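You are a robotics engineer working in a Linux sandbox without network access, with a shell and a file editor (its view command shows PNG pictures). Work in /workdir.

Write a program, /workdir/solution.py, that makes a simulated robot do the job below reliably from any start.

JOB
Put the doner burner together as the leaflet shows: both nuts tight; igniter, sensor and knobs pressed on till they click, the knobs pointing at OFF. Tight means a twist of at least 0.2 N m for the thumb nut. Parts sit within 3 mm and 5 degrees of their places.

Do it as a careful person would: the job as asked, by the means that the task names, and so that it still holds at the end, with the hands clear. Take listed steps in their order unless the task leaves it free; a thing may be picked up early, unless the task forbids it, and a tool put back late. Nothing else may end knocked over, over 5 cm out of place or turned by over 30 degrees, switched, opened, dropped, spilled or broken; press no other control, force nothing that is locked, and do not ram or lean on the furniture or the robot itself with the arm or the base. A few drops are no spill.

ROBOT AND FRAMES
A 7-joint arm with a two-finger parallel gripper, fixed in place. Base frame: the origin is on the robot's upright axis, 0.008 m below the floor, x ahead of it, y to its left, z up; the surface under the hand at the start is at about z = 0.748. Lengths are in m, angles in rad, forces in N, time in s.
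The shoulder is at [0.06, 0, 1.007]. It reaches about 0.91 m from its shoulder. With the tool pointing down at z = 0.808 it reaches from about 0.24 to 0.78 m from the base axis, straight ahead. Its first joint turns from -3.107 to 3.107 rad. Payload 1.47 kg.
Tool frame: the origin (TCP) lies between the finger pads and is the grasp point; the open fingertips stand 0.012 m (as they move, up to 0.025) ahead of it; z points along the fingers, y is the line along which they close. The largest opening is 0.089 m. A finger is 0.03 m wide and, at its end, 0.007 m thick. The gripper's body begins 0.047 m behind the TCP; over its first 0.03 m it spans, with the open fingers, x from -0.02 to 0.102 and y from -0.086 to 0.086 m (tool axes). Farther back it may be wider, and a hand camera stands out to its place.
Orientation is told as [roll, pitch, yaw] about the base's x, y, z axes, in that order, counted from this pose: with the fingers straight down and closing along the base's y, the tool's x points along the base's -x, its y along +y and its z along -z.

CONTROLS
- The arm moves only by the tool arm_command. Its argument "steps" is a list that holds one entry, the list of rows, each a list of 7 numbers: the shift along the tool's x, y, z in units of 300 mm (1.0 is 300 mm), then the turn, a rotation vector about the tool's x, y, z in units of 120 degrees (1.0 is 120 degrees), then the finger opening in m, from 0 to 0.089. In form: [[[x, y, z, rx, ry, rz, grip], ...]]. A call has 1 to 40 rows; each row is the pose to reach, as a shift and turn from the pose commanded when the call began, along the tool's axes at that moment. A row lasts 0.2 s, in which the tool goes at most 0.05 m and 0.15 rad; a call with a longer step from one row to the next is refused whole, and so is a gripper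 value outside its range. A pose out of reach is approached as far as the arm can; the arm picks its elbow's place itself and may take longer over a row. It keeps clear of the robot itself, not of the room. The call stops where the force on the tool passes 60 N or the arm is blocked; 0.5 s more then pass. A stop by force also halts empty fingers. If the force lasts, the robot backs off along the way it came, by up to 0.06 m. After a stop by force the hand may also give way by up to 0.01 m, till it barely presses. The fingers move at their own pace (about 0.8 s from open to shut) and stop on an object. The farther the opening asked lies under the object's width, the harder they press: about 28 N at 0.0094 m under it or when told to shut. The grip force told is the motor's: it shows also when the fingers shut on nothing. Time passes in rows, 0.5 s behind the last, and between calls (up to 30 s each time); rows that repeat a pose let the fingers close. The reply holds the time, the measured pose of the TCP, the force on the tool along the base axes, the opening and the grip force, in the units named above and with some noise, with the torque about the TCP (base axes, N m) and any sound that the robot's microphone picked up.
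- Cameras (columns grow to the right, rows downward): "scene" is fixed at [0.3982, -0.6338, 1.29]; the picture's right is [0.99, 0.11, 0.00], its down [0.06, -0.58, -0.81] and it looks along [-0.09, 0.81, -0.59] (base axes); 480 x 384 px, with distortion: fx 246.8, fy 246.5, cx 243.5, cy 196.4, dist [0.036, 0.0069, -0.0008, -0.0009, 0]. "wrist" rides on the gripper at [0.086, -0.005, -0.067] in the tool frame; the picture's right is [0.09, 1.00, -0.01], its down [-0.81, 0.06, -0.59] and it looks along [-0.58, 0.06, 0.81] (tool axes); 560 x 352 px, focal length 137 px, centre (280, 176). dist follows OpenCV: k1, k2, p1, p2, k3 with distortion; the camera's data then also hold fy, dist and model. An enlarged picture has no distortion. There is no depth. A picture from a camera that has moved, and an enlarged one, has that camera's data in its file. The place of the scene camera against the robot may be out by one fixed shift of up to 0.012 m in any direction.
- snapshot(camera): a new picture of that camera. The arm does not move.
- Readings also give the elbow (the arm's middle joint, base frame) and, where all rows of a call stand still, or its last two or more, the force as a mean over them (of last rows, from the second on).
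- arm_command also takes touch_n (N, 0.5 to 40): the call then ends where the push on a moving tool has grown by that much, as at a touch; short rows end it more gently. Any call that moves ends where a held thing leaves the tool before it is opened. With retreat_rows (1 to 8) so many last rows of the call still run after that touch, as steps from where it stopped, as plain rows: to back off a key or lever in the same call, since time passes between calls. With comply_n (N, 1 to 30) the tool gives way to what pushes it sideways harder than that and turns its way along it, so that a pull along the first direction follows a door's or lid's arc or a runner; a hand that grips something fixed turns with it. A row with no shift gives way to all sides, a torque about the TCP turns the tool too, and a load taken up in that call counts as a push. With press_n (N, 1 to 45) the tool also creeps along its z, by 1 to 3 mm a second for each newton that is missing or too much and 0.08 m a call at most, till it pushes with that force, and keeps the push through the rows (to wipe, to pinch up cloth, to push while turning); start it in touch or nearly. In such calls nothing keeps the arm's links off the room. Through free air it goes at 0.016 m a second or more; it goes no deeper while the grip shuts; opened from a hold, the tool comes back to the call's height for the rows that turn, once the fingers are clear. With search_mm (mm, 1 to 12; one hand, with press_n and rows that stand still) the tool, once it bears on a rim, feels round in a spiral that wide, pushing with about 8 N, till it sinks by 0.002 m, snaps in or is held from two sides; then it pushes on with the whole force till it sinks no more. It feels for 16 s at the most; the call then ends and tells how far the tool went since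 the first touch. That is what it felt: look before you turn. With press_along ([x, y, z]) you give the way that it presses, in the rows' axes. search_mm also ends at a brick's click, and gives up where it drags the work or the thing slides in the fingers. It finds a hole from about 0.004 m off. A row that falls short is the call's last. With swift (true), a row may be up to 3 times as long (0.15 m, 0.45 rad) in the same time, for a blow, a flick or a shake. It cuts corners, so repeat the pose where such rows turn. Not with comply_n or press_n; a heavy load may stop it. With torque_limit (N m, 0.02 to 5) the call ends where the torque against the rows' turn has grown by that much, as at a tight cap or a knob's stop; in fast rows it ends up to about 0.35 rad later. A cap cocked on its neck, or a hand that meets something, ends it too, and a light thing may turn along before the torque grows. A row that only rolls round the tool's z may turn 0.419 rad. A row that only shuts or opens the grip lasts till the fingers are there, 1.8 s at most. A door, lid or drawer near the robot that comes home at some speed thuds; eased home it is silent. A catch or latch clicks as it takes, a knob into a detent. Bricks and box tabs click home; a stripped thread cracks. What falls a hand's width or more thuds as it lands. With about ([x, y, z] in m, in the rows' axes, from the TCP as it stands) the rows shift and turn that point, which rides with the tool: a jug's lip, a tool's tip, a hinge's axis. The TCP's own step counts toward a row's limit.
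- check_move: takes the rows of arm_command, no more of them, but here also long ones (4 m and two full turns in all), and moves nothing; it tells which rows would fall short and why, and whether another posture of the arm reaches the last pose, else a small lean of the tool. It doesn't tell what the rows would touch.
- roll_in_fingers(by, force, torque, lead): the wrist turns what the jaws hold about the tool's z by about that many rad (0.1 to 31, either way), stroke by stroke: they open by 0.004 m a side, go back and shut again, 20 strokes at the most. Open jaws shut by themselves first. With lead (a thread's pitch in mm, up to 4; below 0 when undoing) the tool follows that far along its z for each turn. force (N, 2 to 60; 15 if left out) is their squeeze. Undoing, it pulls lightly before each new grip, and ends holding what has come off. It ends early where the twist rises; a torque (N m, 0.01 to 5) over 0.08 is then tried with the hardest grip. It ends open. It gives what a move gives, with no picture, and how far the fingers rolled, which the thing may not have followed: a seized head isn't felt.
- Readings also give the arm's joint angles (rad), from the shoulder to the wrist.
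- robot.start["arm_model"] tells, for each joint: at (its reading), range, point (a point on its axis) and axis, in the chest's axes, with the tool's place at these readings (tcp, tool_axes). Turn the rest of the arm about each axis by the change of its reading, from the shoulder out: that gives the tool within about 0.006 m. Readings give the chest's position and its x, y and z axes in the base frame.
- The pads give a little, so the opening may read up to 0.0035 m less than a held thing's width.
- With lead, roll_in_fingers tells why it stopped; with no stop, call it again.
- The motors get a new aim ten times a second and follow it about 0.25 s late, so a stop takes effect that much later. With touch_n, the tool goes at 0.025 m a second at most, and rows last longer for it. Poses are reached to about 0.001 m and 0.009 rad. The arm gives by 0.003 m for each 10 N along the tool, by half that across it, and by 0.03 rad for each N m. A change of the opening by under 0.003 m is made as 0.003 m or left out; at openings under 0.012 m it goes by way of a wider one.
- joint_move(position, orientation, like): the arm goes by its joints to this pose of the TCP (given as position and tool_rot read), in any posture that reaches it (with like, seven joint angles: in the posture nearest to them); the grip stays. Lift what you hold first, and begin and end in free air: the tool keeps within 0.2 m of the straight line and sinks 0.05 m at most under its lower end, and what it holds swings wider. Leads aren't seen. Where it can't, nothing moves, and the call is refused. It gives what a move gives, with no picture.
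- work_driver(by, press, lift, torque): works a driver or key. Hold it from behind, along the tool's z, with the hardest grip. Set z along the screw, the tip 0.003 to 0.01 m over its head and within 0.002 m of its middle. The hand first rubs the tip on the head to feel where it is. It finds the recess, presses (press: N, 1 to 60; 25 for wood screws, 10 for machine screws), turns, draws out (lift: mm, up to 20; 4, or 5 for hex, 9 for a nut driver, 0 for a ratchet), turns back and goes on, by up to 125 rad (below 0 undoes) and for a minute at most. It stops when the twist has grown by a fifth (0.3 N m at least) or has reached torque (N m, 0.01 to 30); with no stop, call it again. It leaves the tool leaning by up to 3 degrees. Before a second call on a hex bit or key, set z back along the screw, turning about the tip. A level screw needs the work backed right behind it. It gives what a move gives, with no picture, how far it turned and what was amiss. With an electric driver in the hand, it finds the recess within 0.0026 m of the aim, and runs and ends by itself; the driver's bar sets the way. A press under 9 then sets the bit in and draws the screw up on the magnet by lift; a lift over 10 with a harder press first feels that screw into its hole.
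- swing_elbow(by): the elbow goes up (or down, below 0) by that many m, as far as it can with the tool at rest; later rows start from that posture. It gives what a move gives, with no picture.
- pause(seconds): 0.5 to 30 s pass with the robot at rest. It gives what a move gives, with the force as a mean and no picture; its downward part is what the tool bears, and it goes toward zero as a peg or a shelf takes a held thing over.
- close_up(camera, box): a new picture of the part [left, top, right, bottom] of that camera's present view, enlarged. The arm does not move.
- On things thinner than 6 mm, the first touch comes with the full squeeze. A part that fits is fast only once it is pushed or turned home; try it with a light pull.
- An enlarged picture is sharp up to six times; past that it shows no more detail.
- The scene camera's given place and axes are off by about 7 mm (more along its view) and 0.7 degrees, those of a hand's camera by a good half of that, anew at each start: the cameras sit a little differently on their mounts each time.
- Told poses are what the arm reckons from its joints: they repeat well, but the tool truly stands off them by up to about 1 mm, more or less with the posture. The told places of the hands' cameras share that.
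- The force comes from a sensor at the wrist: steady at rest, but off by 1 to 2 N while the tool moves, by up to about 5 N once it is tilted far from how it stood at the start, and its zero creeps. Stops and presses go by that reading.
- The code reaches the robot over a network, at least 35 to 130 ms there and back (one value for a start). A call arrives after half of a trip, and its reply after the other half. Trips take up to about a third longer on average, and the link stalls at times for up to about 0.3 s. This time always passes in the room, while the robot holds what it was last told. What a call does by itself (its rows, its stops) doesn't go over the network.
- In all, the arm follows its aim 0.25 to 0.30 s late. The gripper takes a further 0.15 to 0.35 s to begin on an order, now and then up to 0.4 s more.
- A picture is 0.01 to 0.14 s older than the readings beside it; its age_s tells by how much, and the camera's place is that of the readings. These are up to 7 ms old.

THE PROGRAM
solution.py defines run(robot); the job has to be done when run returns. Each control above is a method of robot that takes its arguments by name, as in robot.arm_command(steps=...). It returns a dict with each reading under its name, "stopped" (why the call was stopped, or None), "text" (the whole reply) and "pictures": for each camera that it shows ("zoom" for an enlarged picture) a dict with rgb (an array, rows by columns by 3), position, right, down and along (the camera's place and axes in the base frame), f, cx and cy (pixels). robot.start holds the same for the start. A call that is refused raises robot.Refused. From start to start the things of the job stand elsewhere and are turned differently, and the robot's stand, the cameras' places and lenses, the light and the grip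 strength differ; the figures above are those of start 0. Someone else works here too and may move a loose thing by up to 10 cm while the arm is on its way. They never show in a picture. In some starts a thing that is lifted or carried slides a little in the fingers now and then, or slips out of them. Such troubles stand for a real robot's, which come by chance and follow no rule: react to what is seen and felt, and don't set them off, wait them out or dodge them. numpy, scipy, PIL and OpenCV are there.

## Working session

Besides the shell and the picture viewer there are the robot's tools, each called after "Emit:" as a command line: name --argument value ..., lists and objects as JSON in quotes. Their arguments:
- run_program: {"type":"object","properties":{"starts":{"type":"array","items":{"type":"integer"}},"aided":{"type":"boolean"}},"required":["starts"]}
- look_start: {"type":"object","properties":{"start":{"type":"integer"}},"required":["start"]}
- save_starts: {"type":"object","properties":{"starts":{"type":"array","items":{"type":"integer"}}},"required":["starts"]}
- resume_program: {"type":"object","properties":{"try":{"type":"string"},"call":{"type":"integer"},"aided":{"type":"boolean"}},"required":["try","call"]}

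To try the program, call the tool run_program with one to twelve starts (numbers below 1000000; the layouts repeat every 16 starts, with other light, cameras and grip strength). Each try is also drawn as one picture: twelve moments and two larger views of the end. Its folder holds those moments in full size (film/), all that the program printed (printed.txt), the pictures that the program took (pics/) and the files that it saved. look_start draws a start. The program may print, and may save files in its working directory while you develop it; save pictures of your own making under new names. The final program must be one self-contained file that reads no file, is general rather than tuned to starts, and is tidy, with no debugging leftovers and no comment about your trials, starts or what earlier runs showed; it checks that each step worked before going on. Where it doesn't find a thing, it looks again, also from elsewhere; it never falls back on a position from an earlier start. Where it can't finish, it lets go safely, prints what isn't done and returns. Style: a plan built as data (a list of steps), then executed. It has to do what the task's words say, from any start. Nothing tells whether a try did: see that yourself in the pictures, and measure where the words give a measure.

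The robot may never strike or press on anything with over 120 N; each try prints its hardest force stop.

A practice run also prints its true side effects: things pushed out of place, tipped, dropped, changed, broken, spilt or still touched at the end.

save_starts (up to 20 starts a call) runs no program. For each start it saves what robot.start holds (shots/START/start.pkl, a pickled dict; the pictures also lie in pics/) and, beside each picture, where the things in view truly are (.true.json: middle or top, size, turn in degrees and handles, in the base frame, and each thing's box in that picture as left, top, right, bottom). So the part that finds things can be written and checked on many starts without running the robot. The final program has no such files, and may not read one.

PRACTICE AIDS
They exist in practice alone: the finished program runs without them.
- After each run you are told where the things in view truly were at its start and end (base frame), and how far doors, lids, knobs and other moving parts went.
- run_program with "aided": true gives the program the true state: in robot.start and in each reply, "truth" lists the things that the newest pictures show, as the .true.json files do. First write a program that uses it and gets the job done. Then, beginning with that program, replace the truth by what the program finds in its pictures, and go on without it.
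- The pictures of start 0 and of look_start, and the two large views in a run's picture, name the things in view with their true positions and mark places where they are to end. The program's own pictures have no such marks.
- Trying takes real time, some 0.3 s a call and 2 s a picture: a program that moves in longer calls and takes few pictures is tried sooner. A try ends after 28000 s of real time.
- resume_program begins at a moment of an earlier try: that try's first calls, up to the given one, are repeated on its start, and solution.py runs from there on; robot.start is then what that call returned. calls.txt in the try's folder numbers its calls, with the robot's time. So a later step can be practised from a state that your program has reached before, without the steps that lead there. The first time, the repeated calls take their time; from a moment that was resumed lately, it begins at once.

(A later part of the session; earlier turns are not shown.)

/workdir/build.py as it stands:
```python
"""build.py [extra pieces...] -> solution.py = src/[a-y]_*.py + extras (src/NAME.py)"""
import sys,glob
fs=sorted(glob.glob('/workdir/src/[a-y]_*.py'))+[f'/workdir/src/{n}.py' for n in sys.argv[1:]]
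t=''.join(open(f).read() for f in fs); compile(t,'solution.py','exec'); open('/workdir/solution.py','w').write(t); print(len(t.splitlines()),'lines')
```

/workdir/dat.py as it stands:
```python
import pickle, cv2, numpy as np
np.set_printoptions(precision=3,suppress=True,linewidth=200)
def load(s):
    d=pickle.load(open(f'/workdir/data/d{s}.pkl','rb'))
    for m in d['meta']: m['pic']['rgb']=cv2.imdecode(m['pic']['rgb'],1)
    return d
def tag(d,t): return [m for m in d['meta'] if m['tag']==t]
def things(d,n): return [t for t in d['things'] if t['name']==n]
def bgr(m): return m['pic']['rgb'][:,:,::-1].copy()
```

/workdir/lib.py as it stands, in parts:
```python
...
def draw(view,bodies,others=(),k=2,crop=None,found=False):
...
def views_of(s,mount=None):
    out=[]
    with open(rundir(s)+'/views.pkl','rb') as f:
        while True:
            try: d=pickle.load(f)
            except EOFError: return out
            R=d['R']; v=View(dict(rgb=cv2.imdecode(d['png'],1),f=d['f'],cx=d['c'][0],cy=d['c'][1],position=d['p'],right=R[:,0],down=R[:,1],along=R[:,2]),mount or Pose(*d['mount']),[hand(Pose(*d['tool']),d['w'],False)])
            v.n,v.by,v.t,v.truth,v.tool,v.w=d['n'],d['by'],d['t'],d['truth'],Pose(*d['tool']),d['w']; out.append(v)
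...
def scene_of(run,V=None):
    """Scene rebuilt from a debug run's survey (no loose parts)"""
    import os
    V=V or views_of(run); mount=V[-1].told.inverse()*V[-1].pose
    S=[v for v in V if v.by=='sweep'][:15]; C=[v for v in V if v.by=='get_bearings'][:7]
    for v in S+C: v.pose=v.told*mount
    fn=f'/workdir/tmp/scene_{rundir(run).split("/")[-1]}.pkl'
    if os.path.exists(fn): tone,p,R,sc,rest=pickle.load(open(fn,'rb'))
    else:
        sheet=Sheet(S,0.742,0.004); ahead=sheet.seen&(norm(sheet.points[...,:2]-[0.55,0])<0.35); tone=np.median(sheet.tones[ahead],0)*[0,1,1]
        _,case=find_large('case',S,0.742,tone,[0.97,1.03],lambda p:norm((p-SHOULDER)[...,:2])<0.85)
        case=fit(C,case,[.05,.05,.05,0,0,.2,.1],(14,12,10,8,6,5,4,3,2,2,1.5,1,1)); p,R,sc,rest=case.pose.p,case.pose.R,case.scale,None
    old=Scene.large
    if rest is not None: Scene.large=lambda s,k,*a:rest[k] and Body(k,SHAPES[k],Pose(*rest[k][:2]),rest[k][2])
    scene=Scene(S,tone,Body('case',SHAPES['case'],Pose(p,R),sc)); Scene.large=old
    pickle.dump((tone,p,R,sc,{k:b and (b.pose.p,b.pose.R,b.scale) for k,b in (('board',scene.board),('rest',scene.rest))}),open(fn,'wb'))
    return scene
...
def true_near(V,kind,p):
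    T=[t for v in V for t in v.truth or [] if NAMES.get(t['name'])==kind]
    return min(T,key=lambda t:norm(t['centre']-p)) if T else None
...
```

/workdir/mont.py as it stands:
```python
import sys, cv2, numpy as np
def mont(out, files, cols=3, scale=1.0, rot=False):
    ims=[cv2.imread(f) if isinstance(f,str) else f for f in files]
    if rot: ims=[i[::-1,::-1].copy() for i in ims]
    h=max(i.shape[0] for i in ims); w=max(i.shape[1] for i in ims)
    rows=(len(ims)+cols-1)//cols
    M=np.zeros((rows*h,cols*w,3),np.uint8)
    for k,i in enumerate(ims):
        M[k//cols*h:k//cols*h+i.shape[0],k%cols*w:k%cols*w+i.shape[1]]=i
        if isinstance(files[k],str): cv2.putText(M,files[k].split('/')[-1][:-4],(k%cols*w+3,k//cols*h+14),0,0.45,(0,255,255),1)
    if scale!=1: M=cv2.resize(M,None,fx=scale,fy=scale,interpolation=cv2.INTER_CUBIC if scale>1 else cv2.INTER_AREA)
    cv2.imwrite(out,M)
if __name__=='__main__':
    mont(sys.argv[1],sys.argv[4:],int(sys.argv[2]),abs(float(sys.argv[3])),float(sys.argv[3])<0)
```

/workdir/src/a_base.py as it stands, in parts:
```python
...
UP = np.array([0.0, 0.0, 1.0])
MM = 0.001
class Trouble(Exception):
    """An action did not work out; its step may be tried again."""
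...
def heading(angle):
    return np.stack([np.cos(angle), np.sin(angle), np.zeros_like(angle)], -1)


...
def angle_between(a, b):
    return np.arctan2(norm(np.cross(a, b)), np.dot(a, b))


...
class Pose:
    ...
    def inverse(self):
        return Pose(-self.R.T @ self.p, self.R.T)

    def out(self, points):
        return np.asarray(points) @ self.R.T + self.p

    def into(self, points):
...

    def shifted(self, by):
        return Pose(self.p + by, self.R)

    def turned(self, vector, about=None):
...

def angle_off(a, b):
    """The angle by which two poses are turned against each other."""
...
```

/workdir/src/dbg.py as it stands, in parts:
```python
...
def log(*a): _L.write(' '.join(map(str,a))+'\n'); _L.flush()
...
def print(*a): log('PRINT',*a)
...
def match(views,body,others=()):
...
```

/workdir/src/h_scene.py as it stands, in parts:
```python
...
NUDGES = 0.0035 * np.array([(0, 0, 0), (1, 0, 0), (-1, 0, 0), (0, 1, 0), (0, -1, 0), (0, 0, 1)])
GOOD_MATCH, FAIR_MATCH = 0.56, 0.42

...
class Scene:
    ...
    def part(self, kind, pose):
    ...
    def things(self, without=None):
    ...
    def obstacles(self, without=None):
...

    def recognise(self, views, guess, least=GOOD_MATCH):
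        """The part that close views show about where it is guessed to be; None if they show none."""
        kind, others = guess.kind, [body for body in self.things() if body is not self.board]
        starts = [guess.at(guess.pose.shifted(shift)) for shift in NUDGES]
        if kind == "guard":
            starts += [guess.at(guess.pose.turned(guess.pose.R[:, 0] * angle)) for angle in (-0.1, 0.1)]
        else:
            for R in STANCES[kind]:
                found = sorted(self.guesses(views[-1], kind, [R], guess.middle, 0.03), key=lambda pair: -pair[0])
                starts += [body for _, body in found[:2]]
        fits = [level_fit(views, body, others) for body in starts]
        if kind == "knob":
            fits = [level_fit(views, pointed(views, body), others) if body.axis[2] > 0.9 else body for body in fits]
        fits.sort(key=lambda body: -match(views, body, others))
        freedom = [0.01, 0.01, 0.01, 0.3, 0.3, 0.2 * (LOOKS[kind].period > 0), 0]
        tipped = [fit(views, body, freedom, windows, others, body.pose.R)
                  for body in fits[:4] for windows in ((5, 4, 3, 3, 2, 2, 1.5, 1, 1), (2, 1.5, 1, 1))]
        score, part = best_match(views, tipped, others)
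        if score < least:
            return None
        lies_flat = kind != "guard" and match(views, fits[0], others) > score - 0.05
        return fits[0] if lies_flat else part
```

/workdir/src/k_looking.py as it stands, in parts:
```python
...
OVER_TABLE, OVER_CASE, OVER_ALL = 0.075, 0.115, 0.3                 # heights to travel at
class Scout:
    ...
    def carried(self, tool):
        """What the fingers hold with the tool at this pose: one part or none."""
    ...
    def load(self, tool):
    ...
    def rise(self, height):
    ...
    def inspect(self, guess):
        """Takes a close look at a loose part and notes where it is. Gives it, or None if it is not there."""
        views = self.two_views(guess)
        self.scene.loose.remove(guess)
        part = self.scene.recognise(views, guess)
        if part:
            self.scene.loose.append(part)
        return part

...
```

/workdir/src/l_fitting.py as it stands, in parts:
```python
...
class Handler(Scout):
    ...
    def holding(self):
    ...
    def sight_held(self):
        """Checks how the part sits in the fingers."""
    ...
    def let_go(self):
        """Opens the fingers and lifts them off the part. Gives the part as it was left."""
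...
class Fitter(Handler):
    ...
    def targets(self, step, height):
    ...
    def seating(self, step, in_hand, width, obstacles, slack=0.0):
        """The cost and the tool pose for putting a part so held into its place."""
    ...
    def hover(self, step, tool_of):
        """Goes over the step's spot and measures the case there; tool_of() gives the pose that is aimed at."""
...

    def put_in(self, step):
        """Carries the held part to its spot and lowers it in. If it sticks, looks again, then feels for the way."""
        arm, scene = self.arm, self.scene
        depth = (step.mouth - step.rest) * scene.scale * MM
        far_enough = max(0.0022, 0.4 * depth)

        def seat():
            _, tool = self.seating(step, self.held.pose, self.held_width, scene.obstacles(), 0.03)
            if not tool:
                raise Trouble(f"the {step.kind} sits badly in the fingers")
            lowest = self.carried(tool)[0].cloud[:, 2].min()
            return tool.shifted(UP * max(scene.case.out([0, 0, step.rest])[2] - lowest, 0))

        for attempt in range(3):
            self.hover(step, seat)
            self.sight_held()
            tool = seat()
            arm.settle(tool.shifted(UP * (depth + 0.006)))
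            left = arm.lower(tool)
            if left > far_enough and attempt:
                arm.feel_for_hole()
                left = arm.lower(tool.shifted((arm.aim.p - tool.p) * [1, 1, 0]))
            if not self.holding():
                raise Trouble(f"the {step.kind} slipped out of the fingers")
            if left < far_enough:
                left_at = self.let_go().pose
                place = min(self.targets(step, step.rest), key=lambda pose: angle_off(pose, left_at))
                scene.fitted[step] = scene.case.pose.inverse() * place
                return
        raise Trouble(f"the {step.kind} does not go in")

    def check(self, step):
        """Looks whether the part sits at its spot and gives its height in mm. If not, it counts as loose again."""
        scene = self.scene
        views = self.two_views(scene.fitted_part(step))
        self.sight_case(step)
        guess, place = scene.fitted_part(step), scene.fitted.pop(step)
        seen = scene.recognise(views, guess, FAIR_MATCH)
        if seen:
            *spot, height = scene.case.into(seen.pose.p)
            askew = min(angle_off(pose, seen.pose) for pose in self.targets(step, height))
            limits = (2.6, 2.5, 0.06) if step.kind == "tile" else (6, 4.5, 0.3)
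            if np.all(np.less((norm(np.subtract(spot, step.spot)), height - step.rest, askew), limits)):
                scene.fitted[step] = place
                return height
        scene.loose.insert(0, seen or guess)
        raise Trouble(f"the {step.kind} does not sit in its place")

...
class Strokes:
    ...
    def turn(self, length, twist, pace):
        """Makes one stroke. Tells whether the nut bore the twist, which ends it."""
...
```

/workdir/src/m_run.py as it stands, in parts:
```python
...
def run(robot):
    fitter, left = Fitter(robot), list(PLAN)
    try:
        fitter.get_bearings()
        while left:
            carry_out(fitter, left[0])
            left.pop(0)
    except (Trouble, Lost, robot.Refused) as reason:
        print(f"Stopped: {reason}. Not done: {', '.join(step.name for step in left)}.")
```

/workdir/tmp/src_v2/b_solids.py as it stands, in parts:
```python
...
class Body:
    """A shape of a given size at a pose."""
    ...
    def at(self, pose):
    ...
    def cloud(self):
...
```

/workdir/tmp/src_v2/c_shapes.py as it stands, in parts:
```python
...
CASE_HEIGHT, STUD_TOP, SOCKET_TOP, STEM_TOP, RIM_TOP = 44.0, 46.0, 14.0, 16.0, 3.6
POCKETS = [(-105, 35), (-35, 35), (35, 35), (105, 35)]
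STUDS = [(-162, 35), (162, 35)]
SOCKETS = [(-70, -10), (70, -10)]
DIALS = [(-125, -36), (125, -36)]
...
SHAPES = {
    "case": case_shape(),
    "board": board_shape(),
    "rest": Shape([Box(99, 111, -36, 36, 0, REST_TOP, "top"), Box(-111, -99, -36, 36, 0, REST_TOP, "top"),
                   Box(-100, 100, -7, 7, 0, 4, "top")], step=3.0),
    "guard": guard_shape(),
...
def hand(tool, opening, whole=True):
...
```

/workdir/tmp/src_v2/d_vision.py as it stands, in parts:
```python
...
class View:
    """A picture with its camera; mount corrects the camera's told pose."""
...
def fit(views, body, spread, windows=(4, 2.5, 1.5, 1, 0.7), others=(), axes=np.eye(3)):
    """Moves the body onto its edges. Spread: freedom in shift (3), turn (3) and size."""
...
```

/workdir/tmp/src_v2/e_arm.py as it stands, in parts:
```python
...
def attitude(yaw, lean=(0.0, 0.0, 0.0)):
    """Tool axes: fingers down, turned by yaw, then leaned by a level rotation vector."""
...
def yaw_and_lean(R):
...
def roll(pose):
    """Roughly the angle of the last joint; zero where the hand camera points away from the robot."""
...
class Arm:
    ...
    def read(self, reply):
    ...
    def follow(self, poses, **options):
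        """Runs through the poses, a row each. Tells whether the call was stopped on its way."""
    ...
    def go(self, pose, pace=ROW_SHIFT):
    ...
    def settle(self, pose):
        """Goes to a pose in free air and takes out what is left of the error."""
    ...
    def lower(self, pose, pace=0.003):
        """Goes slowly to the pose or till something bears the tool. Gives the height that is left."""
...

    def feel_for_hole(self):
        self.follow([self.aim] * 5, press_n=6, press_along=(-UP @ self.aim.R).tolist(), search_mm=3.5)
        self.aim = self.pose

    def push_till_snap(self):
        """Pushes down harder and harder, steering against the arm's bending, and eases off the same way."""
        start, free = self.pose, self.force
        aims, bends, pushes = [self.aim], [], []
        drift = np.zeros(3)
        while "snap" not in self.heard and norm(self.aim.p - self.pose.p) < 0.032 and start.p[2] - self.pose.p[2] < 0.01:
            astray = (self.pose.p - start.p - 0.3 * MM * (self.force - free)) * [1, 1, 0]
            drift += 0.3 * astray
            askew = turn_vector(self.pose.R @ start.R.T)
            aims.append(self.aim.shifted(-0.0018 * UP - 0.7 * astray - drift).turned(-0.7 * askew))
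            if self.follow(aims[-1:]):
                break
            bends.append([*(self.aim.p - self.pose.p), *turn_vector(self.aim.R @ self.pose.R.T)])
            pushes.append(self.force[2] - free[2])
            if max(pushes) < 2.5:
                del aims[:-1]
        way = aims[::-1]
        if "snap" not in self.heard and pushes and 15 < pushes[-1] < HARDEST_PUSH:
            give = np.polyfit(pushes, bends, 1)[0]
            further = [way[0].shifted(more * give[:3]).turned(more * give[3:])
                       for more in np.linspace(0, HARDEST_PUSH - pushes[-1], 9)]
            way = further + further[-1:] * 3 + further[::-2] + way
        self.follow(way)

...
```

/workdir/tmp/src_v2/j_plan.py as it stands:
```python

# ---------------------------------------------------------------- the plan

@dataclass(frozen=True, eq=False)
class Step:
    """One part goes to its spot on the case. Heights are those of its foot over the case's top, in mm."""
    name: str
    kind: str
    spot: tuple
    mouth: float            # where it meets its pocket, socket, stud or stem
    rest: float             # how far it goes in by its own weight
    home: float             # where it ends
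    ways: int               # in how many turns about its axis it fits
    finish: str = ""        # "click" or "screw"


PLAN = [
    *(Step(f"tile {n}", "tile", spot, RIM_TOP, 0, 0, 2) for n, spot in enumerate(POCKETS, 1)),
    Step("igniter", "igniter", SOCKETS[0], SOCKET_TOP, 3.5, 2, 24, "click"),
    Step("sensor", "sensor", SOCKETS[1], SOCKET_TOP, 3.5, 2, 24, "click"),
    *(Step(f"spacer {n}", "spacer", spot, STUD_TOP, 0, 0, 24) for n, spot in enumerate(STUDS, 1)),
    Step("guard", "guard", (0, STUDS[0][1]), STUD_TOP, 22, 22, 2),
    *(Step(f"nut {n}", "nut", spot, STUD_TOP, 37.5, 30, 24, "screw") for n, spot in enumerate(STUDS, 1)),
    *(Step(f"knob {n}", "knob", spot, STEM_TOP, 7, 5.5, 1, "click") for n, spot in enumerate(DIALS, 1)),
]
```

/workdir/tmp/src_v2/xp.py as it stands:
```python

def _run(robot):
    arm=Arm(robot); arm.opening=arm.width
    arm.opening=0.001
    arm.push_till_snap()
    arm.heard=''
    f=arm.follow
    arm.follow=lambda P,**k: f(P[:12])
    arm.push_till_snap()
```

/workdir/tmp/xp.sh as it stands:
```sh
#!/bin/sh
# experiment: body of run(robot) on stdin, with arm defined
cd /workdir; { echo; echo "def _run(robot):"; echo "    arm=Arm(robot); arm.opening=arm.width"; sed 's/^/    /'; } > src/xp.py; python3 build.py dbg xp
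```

```bash
cd /workdir && sed -i "s/v.by=='get_bearings'/v.by in('get_bearings','calibrate_on')/" lib.py && python3 tmp/b9.py runs/015_start21 runs/016_start{0,1,3,4,6,7,8} runs/021_start* && python3 tmp/b10.py
```

```text
119
calib-case | sighted | held | sighted-held | calib-held | dyaw(0.1deg)
tile 1      10 mean [0.4 0.2] [-0.2  0.3] [-0.3 -0.1] [0.1 0.4] [0.7 0.3] [-0.3  0. ] sd [0.8 0.6] [0.5 0.5] [1.1 0.6] [0.9 0.7] [0.7 0.7] [0.9 0. ]
tile 2      10 mean [0.1 0.1] [0.4 0.2] [-0.3  0.2] [ 0.7 -0. ] [ 0.4 -0.1] [-0.3  0. ] sd [1.2 0.7] [1.1 0.5] [1.1 0.5] [1.4 0.3] [1.3 0.5] [0.9 0. ]
tile 3      10 mean [ 0.2 -0.1] [ 0.3 -0. ] [-0.1  0.2] [ 0.4 -0.2] [ 0.3 -0.3] [0.3 0. ] sd [1.  0.6] [0.8 0.4] [1.2 0.4] [1.  0.5] [0.9 0.6] [0.7 0. ]
tile 4      10 mean [0.6 0.1] [0.8 0.2] [-0.2  0.3] [ 0.9 -0. ] [ 0.7 -0.2] [-0.3  0. ] sd [1.8 0.7] [1.7 0.6] [1.  0.3] [1.8 0.7] [1.9 0.7] [1.2 0. ]
igniter     10 mean [-0.  -0.1] [-0.2 -0.1] [0.5 0.3] [-0.7 -0.4] [-0.5 -0.4] [-0.2  0. ] sd [0.7 0.9] [0.8 0.7] [0.8 0.4] [0.8 0.9] [0.8 1. ] [1. 0.]
sensor      10 mean [ 0.1 -0. ] [-0.4  0.1] [ 0.8 -0.4] [-1.2  0.5] [-0.7  0.3] [0.1 0. ] sd [0.9 0.5] [1.  0.5] [1.  0.5] [1.1 0.8] [0.9 0.8] [0.6 0. ]
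spacer 1    10 mean [0.  0.2] [-0.8  0.2] [-0.  -0.1] [-0.8  0.3] [0.  0.3] [-0.7  0. ] sd [1.2 1.4] [1.1 1. ] [0.7 0.6] [1.2 1. ] [1.2 1.3] [1.5 0. ]
spacer 2    10 mean [0. 0.] [0.4 0.3] [0.  0.1] [0.4 0.2] [ 0. -0.] [-0.4  0. ] sd [0.9 0.5] [1.  0.6] [1.1 0.5] [1.1 0.5] [1.1 0.4] [1.3 0. ]
guard       9 mean [ 0.  -0.6] [ 0.2 -0.4] [-0.6  0.1] [ 0.8 -0.6] [ 0.7 -0.7] [-0.4  0. ] sd [0.9 0.8] [0.9 0.6] [1.5 0.4] [1.6 0.6] [1.4 0.8] [1.1 0. ]
nut 1       7 mean [-0.2 -0.3] [-0.7  0.4] [0.3 0. ] [-0.9  0.4] [-0.5 -0.3] [-1.3  0. ] sd [1.  0.9] [1.  0.5] [0.8 0.5] [0.3 0.6] [0.4 1. ] [1. 0.]
nut 2       8 mean [-0.   0.3] [-0.   0.7] [-0.1  0. ] [0.1 0.7] [0.1 0.2] [2.3 0. ] sd [0.9 0.3] [1.  0.6] [0.7 0.4] [0.7 0.6] [0.6 0.4] [2.7 0. ]
knob 1      8 mean [-0.4  0.3] [-0.7 -0.1] [0.2 0.1] [-0.9 -0.1] [-0.6  0.2] [-0.  0.] sd [1.  1.9] [1.  0.6] [0.7 0.6] [0.6 0.6] [0.5 2. ] [2.3 0. ]
knob 2      7 mean [0.1 0.1] [0.3 0.1] [0.3 0. ] [-0.  0.] [-0.2  0.1] [2.6 0. ] sd [0.5 0.7] [0.4 0.6] [0.5 0.3] [0.6 0.6] [0.8 0.7] [2.5 0. ]
015_start21 13 mean [0.1 0.4] [-0.1  0.4] [0.5 0.4] [-0.6 -0. ] [-0.4 -0. ] [0.3 0. ] sd [0.6 0.4] [0.7 0.3] [0.8 0.3] [0.9 0.2] [0.8 0.3] [1.1 0. ]
016_start0  13 mean [-0.2 -0.4] [-0.2  0. ] [0.1 0. ] [-0.3 -0. ] [-0.3 -0.4] [0.5 0. ] sd [0.5 0.5] [0.5 0.5] [0.8 0.5] [1.3 0.9] [1.2 0.9] [0.8 0. ]
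016_start1  13 mean [ 0.9 -1.1] [ 0.7 -0.2] [ 0.3 -0.1] [ 0.4 -0.1] [ 0.6 -1. ] [-0.8  0. ] sd [0.5 1. ] [0.5 0.7] [1.  0.3] [1.2 0.7] [1.1 1. ] [1.2 0. ]
016_start3  8 mean [0.8 0.5] [0.7 0.4] [0.5 0.2] [0.2 0.2] [0.4 0.3] [-1.1  0. ] sd [0.4 0.4] [0.6 0.3] [0.5 0.6] [0.5 0.7] [0.7 0.7] [0.9 0. ]
016_start4  9 mean [ 0.3 -0.4] [ 0.2 -0.6] [ 0.3 -0.6] [-0.1  0.1] [-0.   0.2] [-0.1  0. ] sd [0.6 0.5] [0.7 0.5] [1.  0.4] [1.3 0.8] [1.1 0.9] [1. 0.]
016_start6  12 mean [-2.1 -0.3] [-2.1 -0.2] [-1.9 -0.3] [-0.2  0.1] [-0.1  0. ] [-0.2  0. ] sd [0.5 0.4] [0.7 0.5] [0.9 0.6] [1.5 0.8] [1.1 0.9] [1.5 0. ]
016_start7  13 mean [ 0.7 -0.3] [ 0.7 -0.3] [0.3 0. ] [ 0.4 -0.4] [ 0.4 -0.3] [0.2 0. ] sd [1.2 0.5] [1.4 0.4] [0.6 0.4] [1.8 0.6] [1.7 0.6] [1. 0.]
016_start8  13 mean [0.3 0.6] [0.2 0.6] [0.1 0.2] [0.1 0.4] [0.2 0.3] [-0.2  0. ] sd [0.6 0.6] [0.7 0.6] [0.8 0.4] [1.3 0.8] [1.1 0.7] [0.7 0. ]
021_start2  12 mean [0.4 1. ] [0.  0.7] [0.3 0.2] [-0.3  0.5] [0.  0.7] [1.5 0. ] sd [0.8 1.5] [0.9 0.8] [0.4 0.4] [0.9 0.9] [1.  1.5] [3.8 0. ]
021_start9  13 mean [-0.3  0.3] [-0.2  0.4] [-0.2  0.3] [0.  0.1] [-0.  -0.1] [-0.1  0. ] sd [0.6 0.4] [0.9 0.4] [0.8 0.3] [1.4 0.5] [1.2 0.5] [1.6 0. ]
all [0.1 0.1] [-0.1  0.2] [0.1 0.1] [-0.1  0.1] [0. 0.] [0.1 0. ] rms [1.1 0.9] [1.1 0.7] [1.  0.5] [1.3 0.8] [1.1 1. ] [1.8 0. ]
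```

```bash
cd /workdir && cat > tmp/b11.py <<'EOF'
import os; os.environ['OMP_NUM_THREADS']='1'; os.environ['OPENBLAS_NUM_THREADS']='1'
import sys,re; sys.path.insert(0,'/workdir')
from lib import *
np.set_printoptions(precision=1,suppress=True,linewidth=200)
for run,k,d,dh,(p,R,sc),t,h,hb in pickle.load(open('tmp/spots.pkl','rb')):
    st=PLAN[k]
    if st.kind not in('igniter','sensor','nut','spacer'): continue
    tool=Pose(*d['tool']); v=View(d,blockers=[hand(tool,d['w'],False)]); vh=View(dh,blockers=[hand(tool,d['w'],False)]); case=Body('case',SHAPES['case'],Pose(p,R),sc)
    others=[Body(s.kind,SHAPES[s.kind],Pose(case.out([*s.spot,s.home]),R),sc) for s in PLAN[:k]]
    b=Body(st.kind,SHAPES[st.kind],Pose(R=R),sc); b=b.at(b.pose.shifted(hb-b.middle)); others.append(b)
    c=fit([v],case,[0.01,0.01,0,0,0,0.03,0],(4,3,2,1.5,1,1),others)
    b2=fit([vh],b,[0.0003,0.004,0.004,0,0,0,0],(2.5,1.5,1,.7),axes=tool.R)
    e=[((x-y)*[1,1,0]@tool.R)[:2]*1000 for x,y in ((c.out([*st.spot,0]),t),(hb,h),(b2.middle,h))]
    print(run[4:],'%-8s'%st.name,'roll%4.1f lean%2.0f'%(roll(tool),np.degrees(angle_between(-UP,tool.R[:,2]))),'spot',e[0],'held',e[1],'img',e[2],'rel',e[0]-e[1],e[0]-e[2],'y in tool %.1f %.1f'%(tool.into(b2.middle)[1]*1000,tool.into(h)[1]*1000))
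EOF
python3 tmp/b11.py | sed 's/  */ /g' | grep -v nut
```

```text
start21 igniter roll-0.0 lean 8 spot [ 0.2 -0.4] held [-0. 0.9] img [-0. 0.8] rel [ 0.3 -1.3] [ 0.3 -1.1] y in tool -0.2 -1.0
start21 sensor roll 0.0 lean24 spot [0.5 0.3] held [0.6 2.1] img [0.5 1.9] rel [-0.1 -1.7] [-0. -1.6] y in tool -0.1 -2.0
start21 spacer 1 roll-1.5 lean 0 spot [1.6 0.8] held [-0.9 0.8] img [-0.8 0.5] rel [ 2.5 -0. ] [2.4 0.3] y in tool -0.3 -0.8
start21 spacer 2 roll 0.8 lean30 spot [ 0.3 -0.3] held [-0.1 -0.8] img [ 0.1 -1. ] rel [0.4 0.6] [0.2 0.7] y in tool -0.1 0.8
start0 igniter roll 0.1 lean 0 spot [ 0.1 -0.3] held [-0.6 1.2] img [-0.6 -0.2] rel [ 0.6 -1.5] [ 0.7 -0.1] y in tool -1.4 -1.3
start0 sensor roll-0.1 lean 0 spot [ 0.2 -0.7] held [-0.2 0.7] img [-0.2 0.1] rel [ 0.3 -1.4] [ 0.3 -0.9] y in tool -0.6 -0.7
start0 spacer 1 roll-1.1 lean 0 spot [ 0.3 -0.1] held [0.4 0. ] img [ 0.4 -0.7] rel [-0.1 -0.2] [-0.1 0.6] y in tool -0.8 -0.1
start0 spacer 2 roll-1.5 lean 4 spot [ 0.1 -0.7] held [-0.8 -0.6] img [-0.7 -0. ] rel [ 0.9 -0.1] [ 0.8 -0.7] y in tool 0.5 0.6
start1 igniter roll 0.1 lean 4 spot [-0.6 0.5] held [-0.3 1. ] img [-0.3 1.1] rel [-0.4 -0.5] [-0.4 -0.6] y in tool 0.1 -1.0
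start1 sensor roll-0.1 lean 1 spot [-0.5 0.3] held [-1.1 0.8] img [-1.2 0.1] rel [ 0.6 -0.5] [0.7 0.2] y in tool -0.8 -0.9
start1 spacer 1 roll-0.2 lean24 spot [-1.6 -1.3] held [ 0. -0.3] img [-0.1 -0.3] rel [-1.6 -1.1] [-1.6 -1.1] y in tool 0.0 0.3
start1 spacer 2 roll-1.3 lean 0 spot [-0.3 0.4] held [-0.7 0.6] img [-0.8 0.1] rel [ 0.4 -0.1] [0.5 0.3] y in tool -0.4 -0.5
start3 igniter roll 0.0 lean 0 spot [-0. 0.1] held [1. 0.3] img [0.9 0.4] rel [-1. -0.2] [-0.9 -0.3] y in tool 0.1 -0.3
start3 sensor roll 0.0 lean 8 spot [0.7 0.3] held [-0.9 0.8] img [-0.9 0.2] rel [ 1.5 -0.5] [1.6 0.1] y in tool -0.6 -0.8
start3 spacer 1 roll-1.4 lean 0 spot [-0.4 0.9] held [-0.3 0.1] img [-0.4 0.3] rel [-0.1 0.8] [0. 0.6] y in tool 0.2 -0.1
start3 spacer 2 roll 1.2 lean 0 spot [ 1.6 -0.6] held [ 1.4 -0.2] img [ 1.3 -0.6] rel [ 0.2 -0.4] [0.3 0. ] y in tool -0.4 0.2
start4 igniter roll 0.1 lean 0 spot [-1.6 -0.3] held [-0.3 1.9] img [-0.3 0.3] rel [-1.3 -2.2] [-1.2 -0.6] y in tool -1.6 -1.9
start4 sensor roll 0.1 lean 0 spot [-0.7 -1. ] held [-0.9 1.6] img [-1. 0.5] rel [ 0.2 -2.6] [ 0.3 -1.5] y in tool -1.1 -1.6
start4 spacer 1 roll 0.4 lean 4 spot [-0.3 -0.2] held [-1.3 -0.5] img [-1.3 -0.6] rel [1. 0.3] [1. 0.4] y in tool -0.1 0.5
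start4 spacer 2 roll 1.5 lean 0 spot [0.5 0.3] held [0.5 0.6] img [0.4 0.6] rel [-0. -0.4] [ 0. -0.3] y in tool -0.1 -0.6
start6 igniter roll-0.1 lean 0 spot [ 0.3 -2.5] held [-0. -0.9] img [-0. -1.5] rel [ 0.3 -1.6] [ 0.3 -1. ] y in tool -0.6 0.9
start6 sensor roll-0.1 lean 0 spot [-0.4 -2.8] held [ 0. -0.6] img [ 0. -1.4] rel [-0.4 -2.2] [-0.4 -1.4] y in tool -0.8 0.6
start6 spacer 1 roll-1.3 lean 0 spot [ 3.4 -0.1] held [ 1.3 -1. ] img [ 1.3 -0.6] rel [2.1 0.9] [2.1 0.4] y in tool 0.4 1.0
start6 spacer 2 roll 0.9 lean 8 spot [-1.7 -1.1] held [-1.8 -1.1] img [-1.8 -0.8] rel [ 0.1 -0. ] [ 0.1 -0.4] y in tool 0.3 1.1
start7 igniter roll 0.1 lean 0 spot [-1. 0.1] held [1. 0.3] img [ 0.9 -0.3] rel [-1.9 -0.2] [-1.9 0.4] y in tool -0.6 -0.3
start7 sensor roll-0.1 lean 1 spot [0. 0.4] held [-0.2 -0.5] img [-0.3 -0.4] rel [0.2 0.9] [0.3 0.7] y in tool 0.1 0.5
start7 spacer 1 roll-1.2 lean 5 spot [ 0.8 -0.6] held [-1.4 -0.1] img [-1.2 -0.1] rel [ 2.2 -0.5] [ 2. -0.5] y in tool -0.0 0.1
start7 spacer 2 roll-1.6 lean 4 spot [-1. -0.5] held [-0.5 -0.6] img [-0.6 -0.4] rel [-0.5 0.1] [-0.4 -0.1] y in tool 0.2 0.6
start8 igniter roll 0.1 lean 0 spot [ 0.9 -0.1] held [0. 0.2] img [0. 0.2] rel [ 0.9 -0.3] [ 0.9 -0.3] y in tool -0.1 -0.2
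start8 sensor roll-0.1 lean 4 spot [ 0.9 -0.5] held [-0.5 2.1] img [-0.5 1.2] rel [ 1.4 -2.7] [ 1.4 -1.7] y in tool -0.9 -2.1
start8 spacer 1 roll-0.6 lean13 spot [1. 0.8] held [ 0.4 -0.3] img [ 0.2 -0. ] rel [0.6 1.2] [0.8 0.9] y in tool 0.3 0.3
start8 spacer 2 roll 0.6 lean13 spot [ 1.3 -0.5] held [ 0.3 -0.2] img [ 0.4 -0.1] rel [ 1. -0.3] [ 0.9 -0.5] y in tool 0.1 0.1
start2 igniter roll-0.1 lean 0 spot [0.3 0.6] held [0.2 0.5] img [0.1 0.4] rel [0.2 0.1] [0.2 0.2] y in tool -1.0 -1.4
start2 sensor roll-0.0 lean 0 spot [ 1. -0.] held [-1. 0.6] img [-1. 0.5] rel [ 2. -0.6] [ 2. -0.6] y in tool -1.0 -1.6
start2 spacer 1 roll-0.5 lean 8 spot [1.1 1.1] held [0.2 0.3] img [0.2 0.1] rel [0.9 0.8] [0.9 0.9] y in tool -0.5 -0.6
start2 spacer 2 roll 0.1 lean 0 spot [1.2 0.5] held [-0.2 0.6] img [-0.1 0.6] rel [ 1.4 -0.1] [ 1.3 -0.1] y in tool -0.3 -0.8
start9 igniter roll-0.0 lean 1 spot [ 0.5 -0.4] held [ 0.8 -0.4] img [ 0.7 -0.5] rel [-0.3 0. ] [-0.2 0.1] y in tool -1.1 -0.6
start9 sensor roll 0.0 lean 0 spot [-0.4 -0.2] held [ 0.5 -0.4] img [ 0.4 -0.4] rel [-0.8 0.2] [-0.8 0.2] y in tool 0.0 0.4
start9 spacer 1 roll-0.8 lean13 spot [ 2.1 -0.4] held [0.2 0.2] img [0.2 0.1] rel [ 1.9 -0.6] [ 1.9 -0.6] y in tool -0.3 -0.4
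start9 spacer 2 roll 1.4 lean 0 spot [ 1.6 -0.2] held [-1.9 -0.7] img [-1.9 -0.8] rel [3.5 0.5] [3.5 0.6] y in tool -1.2 -0.4
```

```bash
cd /workdir && python3 - <<'EOF'
def sub(fn,old,new,cnt=1):
    t=open('src/'+fn).read(); assert t.count(old)>=1,(fn,old); open('src/'+fn,'w').write(t.replace(old,new,cnt))
sub('e_arm.py','''    def push_till_snap(self):''','''    def jiggle(self, swivel):
        """Leans lightly on what bears the tool and circles, swivelling to and fro, till the tool sinks."""
        start = self.pose
        for lap, sixth in product(range(3), range(6)):
            phases = np.arange(1, 7) / 6
            laps = lap + (sixth + phases) / 6
            shifts = np.minimum(0.004 * laps, 0.001 + 0.001 * laps)[:, None] * heading(2 * np.pi * laps) - 0.003 * UP
            self.follow([start.turned(UP * swivel * np.sin(2 * np.pi * phase)).shifted(shift)
                         for phase, shift in zip(phases, shifts)])
            if self.pose.p[2] < start.p[2] - 0.0013:
                break
        self.follow([Pose(self.pose.p, start.R)])

    def push_till_snap(self):''')
EOF
grep -n -E " (539|540|541)\.[0-9]" runs/021_start2/calls.txt | cut -c1-100; head -3 runs/021_start2/calls.txt | cut -c1-200
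sh tmp/xp.sh <<'EOF'
arm.opening=arm.width-0.0105
rng=np.random.default_rng(1); R0=arm.pose.R; z0=0.8245
def attempt(how):
    t0=arm.reply['time_s']
    for n in range(5):
        left=arm.lower(Pose(np.append(arm.aim.p[:2],z0),arm.aim.R))
        if left<0.003 or n==4: break
        arm.jiggle(0.018) if how=='jig' else arm.feel_for_hole()
    return n,round(left*1000,1),round(arm.reply['time_s']-t0)
def case():
    T=robot._r.snapshot(camera='scene')['truth']; return [(t['centre'],t['yaw'],t['tilt']) for t in T if t['name'] in('burner case','burner guard')]
log('RESULT first',attempt('jig'),case())
home=Pose(np.append(arm.pose.p[:2],z0),attitude(yaw_and_lean(arm.pose.R)[0]))
for i in range(14):
    arm.go(home.shifted(-0.005*UP),0.003); arm.go(home.shifted(0.032*UP),0.005)
    if i%2==0: off=np.append(rng.uniform(0.002,0.0035)*heading(rng.uniform(0,7))[:2],0); dy=rng.uniform(-0.008,0.008)
    arm.settle(home.turned(UP*dy).shifted(off+0.032*UP))
    how=('jig','mm')[i%2]
    r=attempt(how)
    log('RESULT',how,off*1000,round(dy,3),r,case())
    if r[1]>3:
        arm.go(home.shifted(0.04*UP),0.005); log('RESULT again',attempt('jig'))
EOF
```

```text
372:372 539.3 s arm_command
373:373 540.4 s arm_command
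374:374 541.4 s arm_command
1 0.1 s snapshot
2 3.7 s joint_move
3 6.0 s joint_move
1915 lines
```

Emit:
resume_program --try "021_start2" --call 373 --aided true

```text
start 2: the program ran to its end; ended at 839 s after 201 calls; force stops 0; side effects: st guard is still touched; picture: runs/022_start2/film.png
truly, at the start (base frame, m): burner case middle [0.676, -0.073, 0.786], turned -114.0 degrees; burner tile middle [0.801, 0.21, 0.745], turned -75.0 degrees; burner tile middle [0.682, 0.259, 0.745], turned 68.0 degrees; burner tile middle [0.454, 0.054, 0.745], turned 118.0 degrees; burner tile middle [0.408, 0.22, 0.745], turned 2.0 degrees; burner guard middle [0.52, 0.03, 0.756], turned 66.0 degrees; spacer middle [0.494, -0.58, 0.75], turned 85.0 degrees; spacer middle [0.417, -0.151, 0.75], turned -106.0 degrees; thumb nut middle [0.485, -0.456, 0.754], turned 28.0 degrees; gas knob middle [0.429, -0.358, 0.761], turned 130.0 degrees; spark igniter middle [0.538, -0.398, 0.773], turned 173.0 degrees; thumb nut middle [0.63, -0.338, 0.745], turned 138.0 degrees; gas knob middle [0.273, -0.366, 0.753], turned -113.0 degrees; flame sensor middle [0.53, -0.459, 0.773], turned -173.0 degrees; guard rest middle [0.54, 0.021, 0.745], turned -109.0 degrees
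truly, at the end (base frame, m): burner case middle [0.676, -0.072, 0.786], turned -115.0 degrees; burner tile middle [0.73, -0.043, 0.792], turned 65.0 degrees; burner tile middle [0.7, -0.111, 0.792], turned 65.0 degrees; burner tile middle [0.668, -0.178, 0.792], turned -115.0 degrees; burner tile middle [0.762, 0.026, 0.792], turned 65.0 degrees; burner guard middle [0.714, -0.077, 0.814], turned 66.0 degrees; spacer middle [0.642, -0.234, 0.796], turned 171.0 degrees; thumb nut middle [0.485, -0.456, 0.754], turned 28.0 degrees; gas knob middle [0.429, -0.358, 0.761], turned 130.0 degrees; spark igniter middle [0.702, 0.011, 0.813], turned -139.0 degrees; thumb nut middle [0.63, -0.338, 0.745], turned 138.0 degrees; gas knob middle [0.273, -0.366, 0.753], turned -113.0 degrees; flame sensor middle [0.64, -0.124, 0.813], turned -136.0 degrees; burner leaflet middle [0.908, -0.129, 0.879], turned -107.0 degrees; guard rest middle [0.541, 0.021, 0.745], turned -109.0 degrees; parts board middle [0.507, -0.371, 0.75], turned -108.0 degrees
```

```bash
cd /workdir && grep RESULT runs/022_start2/log.txt | sed 's/np.float64//g' | cut -c1-200; sed 's/  */ /g; s/q3.*F \[/F[/' runs/022_start2/log.txt | head -42 | cut -c1-160
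```

```text
RESULT first (1, (0.0), 7) [([0.676, -0.073, 0.786], -114.0, 0), ([0.715, -0.077, 0.812], 65.0, 0)]
RESULT jig [2.5804 1.001  0.    ] -0.006 (2, (1.0), 19) [([0.676, -0.073, 0.786], -114.0, 0), ([0.716, -0.076, 0.814], 65.0, 1)]
RESULT mm [2.5804 1.001  0.    ] -0.006 (1, (1.3), 9) [([0.676, -0.073, 0.786], -114.0, 0), ([0.717, -0.076, 0.814], 66.0, 1)]
RESULT jig [-1.9666  2.8017  0.    ] -0.001 (1, (0.0), 7) [([0.676, -0.073, 0.786], -114.0, 0), ([0.715, -0.075, 0.813], 66.0, 0)]
RESULT mm [-1.9666  2.8017  0.    ] -0.001 (1, (-0.5), 13) [([0.676, -0.073, 0.786], -114.0, 0), ([0.716, -0.075, 0.812], 66.0, 0)]
RESULT jig [-3.1178  0.8871  0.    ] 0.001 (1, (2.0), 9) [([0.676, -0.073, 0.786], -114.0, 0), ([0.714, -0.076, 0.815], 65.0, 1)]
RESULT mm [-3.1178  0.8871  0.    ] 0.001 (1, (1.5), 11) [([0.676, -0.073, 0.786], -114.0, 0), ([0.716, -0.075, 0.815], 66.0, 1)]
RESULT jig [ 1.0881 -1.7271  0.    ] 0.001 (1, (0.7), 12) [([0.676, -0.073, 0.786], -114.0, 0), ([0.715, -0.077, 0.814], 65.0, 1)]
RESULT mm [ 1.0881 -1.7271  0.    ] 0.001 (1, (-0.9), 13) [([0.676, -0.073, 0.786], -114.0, 0), ([0.715, -0.077, 0.813], 66.0, 0)]
RESULT jig [ 1.801  -1.7261  0.    ] -0.003 (2, (0.5), 30) [([0.676, -0.073, 0.786], -114.0, 0), ([0.715, -0.077, 0.814], 65.0, 1)]
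RESULT mm [ 1.801  -1.7261  0.    ] -0.003 (1, (-1.2), 12) [([0.676, -0.073, 0.786], -114.0, 0), ([0.715, -0.078, 0.813], 66.0, 0)]
RESULT jig [1.5845 2.1618 0.    ] -0.002 (2, (2.9), 40) [([0.676, -0.073, 0.786], -115.0, 0), ([0.714, -0.076, 0.817], 65.0, 1)]
RESULT mm [1.5845 2.1618 0.    ] -0.002 (1, (-0.2), 8) [([0.676, -0.073, 0.786], -115.0, 0), ([0.716, -0.077, 0.814], 65.0, 0)]
RESULT jig [-0.6046  2.2245  0.    ] 0.004 (1, (1.2), 26) [([0.676, -0.073, 0.786], -115.0, 0), ([0.716, -0.077, 0.816], 65.0, 1)]
RESULT mm [-0.6046  2.2245  0.    ] 0.004 (1, (-0.9), 11) [([0.676, -0.072, 0.786], -115.0, 0), ([0.714, -0.077, 0.814], 66.0, 0)]
 t540.4 __init__<_run [ 0.716 -0.0792 0.8379] y-2.00 l0.01 F[ 0.4 -0.6 -1.7] T [0.22 0. 0.03] w59.6 28 stopped in row 3: TOUCH
 t541.5 lower<attempt [ 0.7158 -0.0792 0.8379] y-2.00 l0.00 F[ 0.7 -0.5 -1.6] T [ 0.28 -0.04 0. ] w59.6 28 stopped in row 3: TOUCH
 t543.4 jiggle<attempt [ 0.7167 -0.0789 0.8377] y-2.01 l0.01 F[ 0.7 -1.1 3.5] T [ 0.29 0.02 -0.16] w59.6 28
 t545.1 jiggle<attempt [ 0.7152 -0.0776 0.8343] y-2.00 l0.02 F[ 1.2 -0.3 -1.8] T [-0.2 0.18 0.32] w59.6 28
 t546.0 jiggle<attempt [ 0.7152 -0.0776 0.8343] y-2.00 l0.02 F[ 1.1 -0.2 -1.8] T [-0.2 0.18 0.32] w59.6 28
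 t547.5 lower<attempt [ 0.7151 -0.0782 0.8245] y-2.00 l0.02 F[0.8 0.4 0.5] T [-0.31 0.22 0.02] w59.6 28
RESULT first (1, np.float64(0.0), 7) [([0.676, -0.073, 0.786], -114.0, 0), ([0.715, -0.077, 0.812], 65.0, 0)]
 t548.5 go<_run [ 0.7153 -0.0784 0.8245] y-2.00 l0.02 F[-2.9 0.8 7.6] T [-0.27 0.34 0.05] w59.6 28
 t550.7 go<_run [ 0.7146 -0.0783 0.8566] y-2.00 l0.01 F[ 1. -0.1 -3.2] T [0. 0.14 0.02] w59.6 28
 t551.5 go<settle [ 0.7178 -0.0765 0.8558] y-2.00 l0.01 F[ 0.6 -0.2 -3.2] T [0.04 0.09 0.02] w59.6 28
 t552.4 go<settle [ 0.7178 -0.0776 0.8562] y-2.01 l0.00 F[ 0.7 0.2 -3.5] T [0.02 0.06 0.03] w59.6 28
 t554.5 lower<attempt [ 0.718 -0.0784 0.8436] y-2.01 l0.01 F[ 0.5 0. -3. ] T [-0.04 0.08 0.02] w59.6 28 stopped in row 7: TOUCH
 t555.6 lower<attempt [ 0.7174 -0.078 0.8427] y-2.01 l0.00 F[ 0. -1.1 -2. ] T [ 0.22 -0.01 0.04] w59.6 28 stopped in row 3: TOUCH
 t557.5 jiggle<attempt [ 0.7183 -0.0783 0.8417] y-2.01 l0.00 F[-1.2 -2.5 1.5] T [ 0.22 0.03 -0.1 ] w59.6 28
 t559.2 jiggle<attempt [ 0.7174 -0.0782 0.8419] y-2.01 l0.00 F[-0.6 -3. 1.9] T [0.08 0.06 0.03] w59.6 28
 t561.0 jiggle<attempt [ 0.7164 -0.0777 0.8417] y-2.01 l0.00 F[ 1.1 -2.5 2.5] T [0.06 0.01 0.13] w59.6 28
 t562.9 jiggle<attempt [ 0.7154 -0.0786 0.8385] y-2.00 l0.01 F[-2.4 1. -3.2] T [0.01 0.11 0.58] w59.6 28
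 t563.6 jiggle<attempt [ 0.7153 -0.0779 0.8379] y-2.00 l0.00 F[-1.1 0.1 -3.1] T [0.02 0.07 0.58] w59.6 28
 t565.4 lower<attempt [ 0.7152 -0.0782 0.8291] y-2.00 l0.01 F[ 1.1 -0.6 -3.2] T [0.03 0.06 0.31] w59.6 28 stopped in row 5: TOUCH
 t566.5 lower<attempt [ 0.7154 -0.0779 0.829 ] y-2.01 l0.01 F[-0.5 0.1 -3.3] T [0.02 0.08 0.22] w59.6 28 stopped in row 2: TOUCH
 t568.3 jiggle<attempt [ 0.7154 -0.0778 0.8288] y-2.01 l0.00 F[-3.1 -0.4 2.1] T [-0.15 0.15 0.59] w59.6 28
 t570.1 jiggle<attempt [ 0.7151 -0.0773 0.8267] y-2.00 l0.00 F[ 2.2 -1.4 -1.7] T [-0.2 0.08 0.41] w59.6 28
 t570.9 jiggle<attempt [ 0.7152 -0.0775 0.8274] y-2.01 l0.00 F[ 1.7 -0.9 -2.6] T [-0.05 0.07 0.31] w59.6 27
 t571.7 lower<attempt [ 0.7154 -0.0774 0.8255] y-2.01 l0.01 F[ 0.7 -0.2 -0.9] T [-0.26 0.18 0.33] w59.6 28
RESULT jig [2.5804 1.001 0. ] -0.006 (2, np.float64(1.0), 19) [([0.676, -0.073, 0.786], -114.0, 0), ([0.716, -0.076, 0.814], 65.0, 1)]
 t572.8 go<_run [ 0.7159 -0.0775 0.8245] y-2.00 l0.01 F[-2.4 1.8 4.4] T [-0.3 0.21 0.37] w59.6 28
 t575.0 go<_run [ 0.7152 -0.0792 0.8572] y-2.01 l0.01 F[ 0.1 -0.1 -3.2] T [0.02 0.02 0.02] w59.6 28
 t575.8 go<settle [ 0.7179 -0.0779 0.8568] y-2.01 l0.01 F[ 0.4 -0.2 -3.3] T [0.02 0.05 0.02] w59.6 28
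 t576.6 go<settle [ 0.7169 -0.0772 0.8565] y-2.01 l0.00 F[ 0.5 -0.4 -3.2] T [0.06 0.06 0.02] w59.6 28
 t577.4 go<settle [ 0.7183 -0.0772 0.8558] y-2.00 l0.00 F[ 0.5 -0.7 -3.2] T [0.1 0.06 0.02] w59.6 28
 t579.0 lower<attempt [ 0.7188 -0.0775 0.8498] y-2.00 l0.00 F[ 0.7 -0.5 -1.4] T [0.01 0.09 0.05] w59.6 28 stopped in row 5: TOUCH
 t580.1 lower<attempt [ 0.7183 -0.0773 0.8498] y-2.00 l0.00 F[ 0.9 -0.4 -1.2] T [-0.02 0.12 0.03] w59.6 28 stopped in row 3: TOUCH
 t584.5 feel_for_hole<attempt [ 0.7161 -0.0772 0.8328] y-2.00 l0.01 F[-0.3 -0.2 0.8] T [0.08 0.03 0.03] w59.6 28 the tool went since the first touch: [-0.0024, 
 t585.6 lower<attempt [ 0.7161 -0.0774 0.8315] y-2.00 l0.01 F[ 0.4 -0.3 -2.6] T [0.03 0.05 0.02] w59.6 28 stopped in row 3: TOUCH
 t586.8 lower<attempt [ 0.7164 -0.0776 0.8258] y-2.00 l0.01 F[ 0.6 -0.7 -3. ] T [0.09 0.08 0.03] w59.6 28
RESULT mm [2.5804 1.001 0. ] -0.006 (1, np.float64(1.3), 9) [([0.676, -0.073, 0.786], -114.0, 0), ([0.717, -0.076, 0.814], 66.0, 1)]
 t587.9 go<_run [ 0.7162 -0.0773 0.8245] y-2.00 l0.01 F[-0.8 0.8 3.1] T [ 0.27 -0.08 0.02] w59.6 28
 t590.1 go<_run [ 0.7153 -0.0782 0.8575] y-2.00 l0.00 F[ 0.6 -0.4 -3.1] T [0.05 0.08 0.02] w59.6 28
 t590.9 go<settle [ 0.7132 -0.0754 0.8571] y-2.00 l0.00 F[ 0.4 -0.1 -3.2] T [0.02 0.05 0.02] w59.6 28
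 t592.6 lower<attempt [ 0.7144 -0.0755 0.8499] y-2.00 l0.01 F[ 0.8 -0.2 -1.6] T [0.04 0.07 0.02] w59.6 28 stopped in row 5: TOUCH
 t593.7 lower<attempt [ 0.7136 -0.0757 0.8495] y-2.00 l0.01 F[ 0.9 -0.9 -1.5] T [0.09 0.04 0.17] w59.6 27 stopped in row 3: TOUCH
 t595.5 jiggle<attempt [ 0.7146 -0.0766 0.8451] y-2.00 l0.01 F[ 4. -2.7 -3.4] T [ 0.05 -0.03 0.05] w59.6 28
```

```bash
cd /workdir && python3 - <<'EOF'
import re
def sub(fn,old,new,cnt=1):
    t=open('src/'+fn).read(); assert t.count(old)>=1,(fn,old); open('src/'+fn,'w').write(t.replace(old,new,cnt))
t=open('src/e_arm.py').read()
a=t.index('    def feel_for_hole'); b=t.index('    def push_till_snap')
t=t[:a]+'''    def insert(self, pose, near_enough, searches):
        """Lowers the tool to the pose, feeling for the way where it sticks. Tells whether it came near enough."""
        left = self.lower(pose)
        for _ in range(searches):
            if left > near_enough:
                self.follow([self.aim] * 5, press_n=6, press_along=(-UP @ self.aim.R).tolist(), search_mm=3.5)
                self.aim = self.pose
                left = self.lower(self.aim.shifted(UP * (pose.p - self.aim.p)))
        return left <= near_enough

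'''+t[b:]
open('src/e_arm.py','w').write(t)
t=open('src/l_fitting.py').read()
a=t.index('    def put_in'); b=t.index('    def check')
t=t[:a]+'''    def put_in(self, step):
        """Carries the held part to its spot, lowers it in and lets it go."""
        arm, scene = self.arm, self.scene
        depth, near_enough = (np.array([step.mouth, step.caught]) - step.rest) * scene.scale * MM

        def seat():
            _, tool = self.seating(step, self.held.pose, self.held_width, scene.obstacles(), 0.03)
            if not tool:
                raise Trouble(f"the {step.kind} sits badly in the fingers")
            lowest = self.carried(tool)[0].cloud[:, 2].min()
            return tool.shifted(UP * max(scene.case.out([0, 0, step.rest])[2] - lowest, 0))

        for searches in (0, 1, 2) if step.kind == "tile" else (2, 2):
            self.hover(step, seat)
            self.sight_held()
            tool = seat()
            arm.settle(tool.shifted(UP * (depth + 0.006)))
            if arm.insert(tool, near_enough, searches) and self.holding():
                left_at = self.let_go().pose
                place = min(self.targets(step, step.rest), key=lambda pose: angle_off(pose, left_at))
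                scene.fitted[step] = scene.case.pose.inverse() * place
                return
        raise Trouble(f"the {step.kind} does not go in")

'''+t[b:]
t=t.replace('scene.recognise(views, guess, FAIR_MATCH)','scene.recognise(views, guess)')
open('src/l_fitting.py','w').write(t)
sub('h_scene.py','def recognise(self, views, guess, least=GOOD_MATCH):','def recognise(self, views, guess):')
sub('h_scene.py','if score < least:','if score < GOOD_MATCH:')
sub('h_scene.py','''            starts += [guess.at(guess.pose.turned(guess.pose.R[:, 0] * angle)) for angle in (-0.1, 0.1)]
''','''            starts += [guess.at(guess.pose * lie) for lie in GUARD_LIES]
''')
sub('h_scene.py','''GOOD_MATCH, FAIR''','''GUARD_LIES = [Pose(UP * rise, turn([bank, slope, 0])) for rise, bank, slope in
              ((0, 0.1, 0), (0, -0.1, 0), (0.012, 0, 0.075), (0.012, 0, -0.075), (0.024, 0, 0))]
GOOD_MATCH, FAIR''')
open('src/j_plan.py','w').write('''

# ---------------------------------------------------------------- the plan

@dataclass(frozen=True, eq=False)
class Step:
    """One part goes to its spot on the case. Heights are those of its foot over the case's top, in mm."""
    name: str
    kind: str
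    spot: tuple
    mouth: float            # where it meets its pocket, socket, stud or stem
    caught: float           # from where on it can only go further in
    rest: float             # how far it goes in by its own weight
    home: float             # where it ends
    ways: int               # in how many turns about its axis it fits
    finish: str = ""        # "click" or "screw"


PLAN = [
    *(Step(f"tile {n}", "tile", spot, RIM_TOP, 2.3, 0, 0, 2) for n, spot in enumerate(POCKETS, 1)),
    Step("igniter", "igniter", SOCKETS[0], SOCKET_TOP, 8, 3.5, 2, 24, "click"),
    Step("sensor", "sensor", SOCKETS[1], SOCKET_TOP, 8, 3.5, 2, 24, "click"),
    *(Step(f"spacer {n}", "spacer", spot, STUD_TOP, 20, 0, 0, 24) for n, spot in enumerate(STUDS, 1)),
    Step("guard", "guard", (0, STUDS[0][1]), STUD_TOP, 27, 22, 22, 2),
    *(Step(f"nut {n}", "nut", spot, STUD_TOP, 41, 37.5, 30, 24, "screw") for n, spot in enumerate(STUDS, 1)),
    *(Step(f"knob {n}", "knob", spot, STEM_TOP, 10.5, 7, 5.5, 1, "click") for n, spot in enumerate(DIALS, 1)),
]
''')
sub('m_run.py','''for step in left)}.")
''','''for step in left)}.")
    if fitter.scene:
        fitter.rise(OVER_ALL)
''')
EOF
cat > tmp/b12.py <<'EOF'
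import sys; sys.path.insert(0,'/workdir')
from lib import *
np.set_printoptions(precision=1,suppress=True,linewidth=200)
V=views_of('021_start2'); scene=scene_of('021_start2',V); vs=[V[114],V[115]]
for s in PLAN[:8]: scene.fitted[s]=Pose(np.array([*s.spot,s.home])*MM*scene.scale)
g=scene.part('guard',Pose(scene.case.out([0,35,22]),scene.case.pose.R))
t0=time.time(); r=scene.recognise(vs,g); t=true_near(vs,'guard',g.middle)
print(time.time()-t0,r and (match(vs,r,scene.things()),(t['centre']-r.middle)*1000,np.degrees(angle_between(UP,r.axis))))
cv2.imwrite('tmp/o.png',np.vstack([draw(v,[r or g],scene.things()) for v in vs]))
EOF
python3 tmp/b12.py
```

```text
1.6879301071166992 (np.float64(0.5947133594697911), array([0.1, 1.2, 1.2]), np.float64(5.283535444249092))
```

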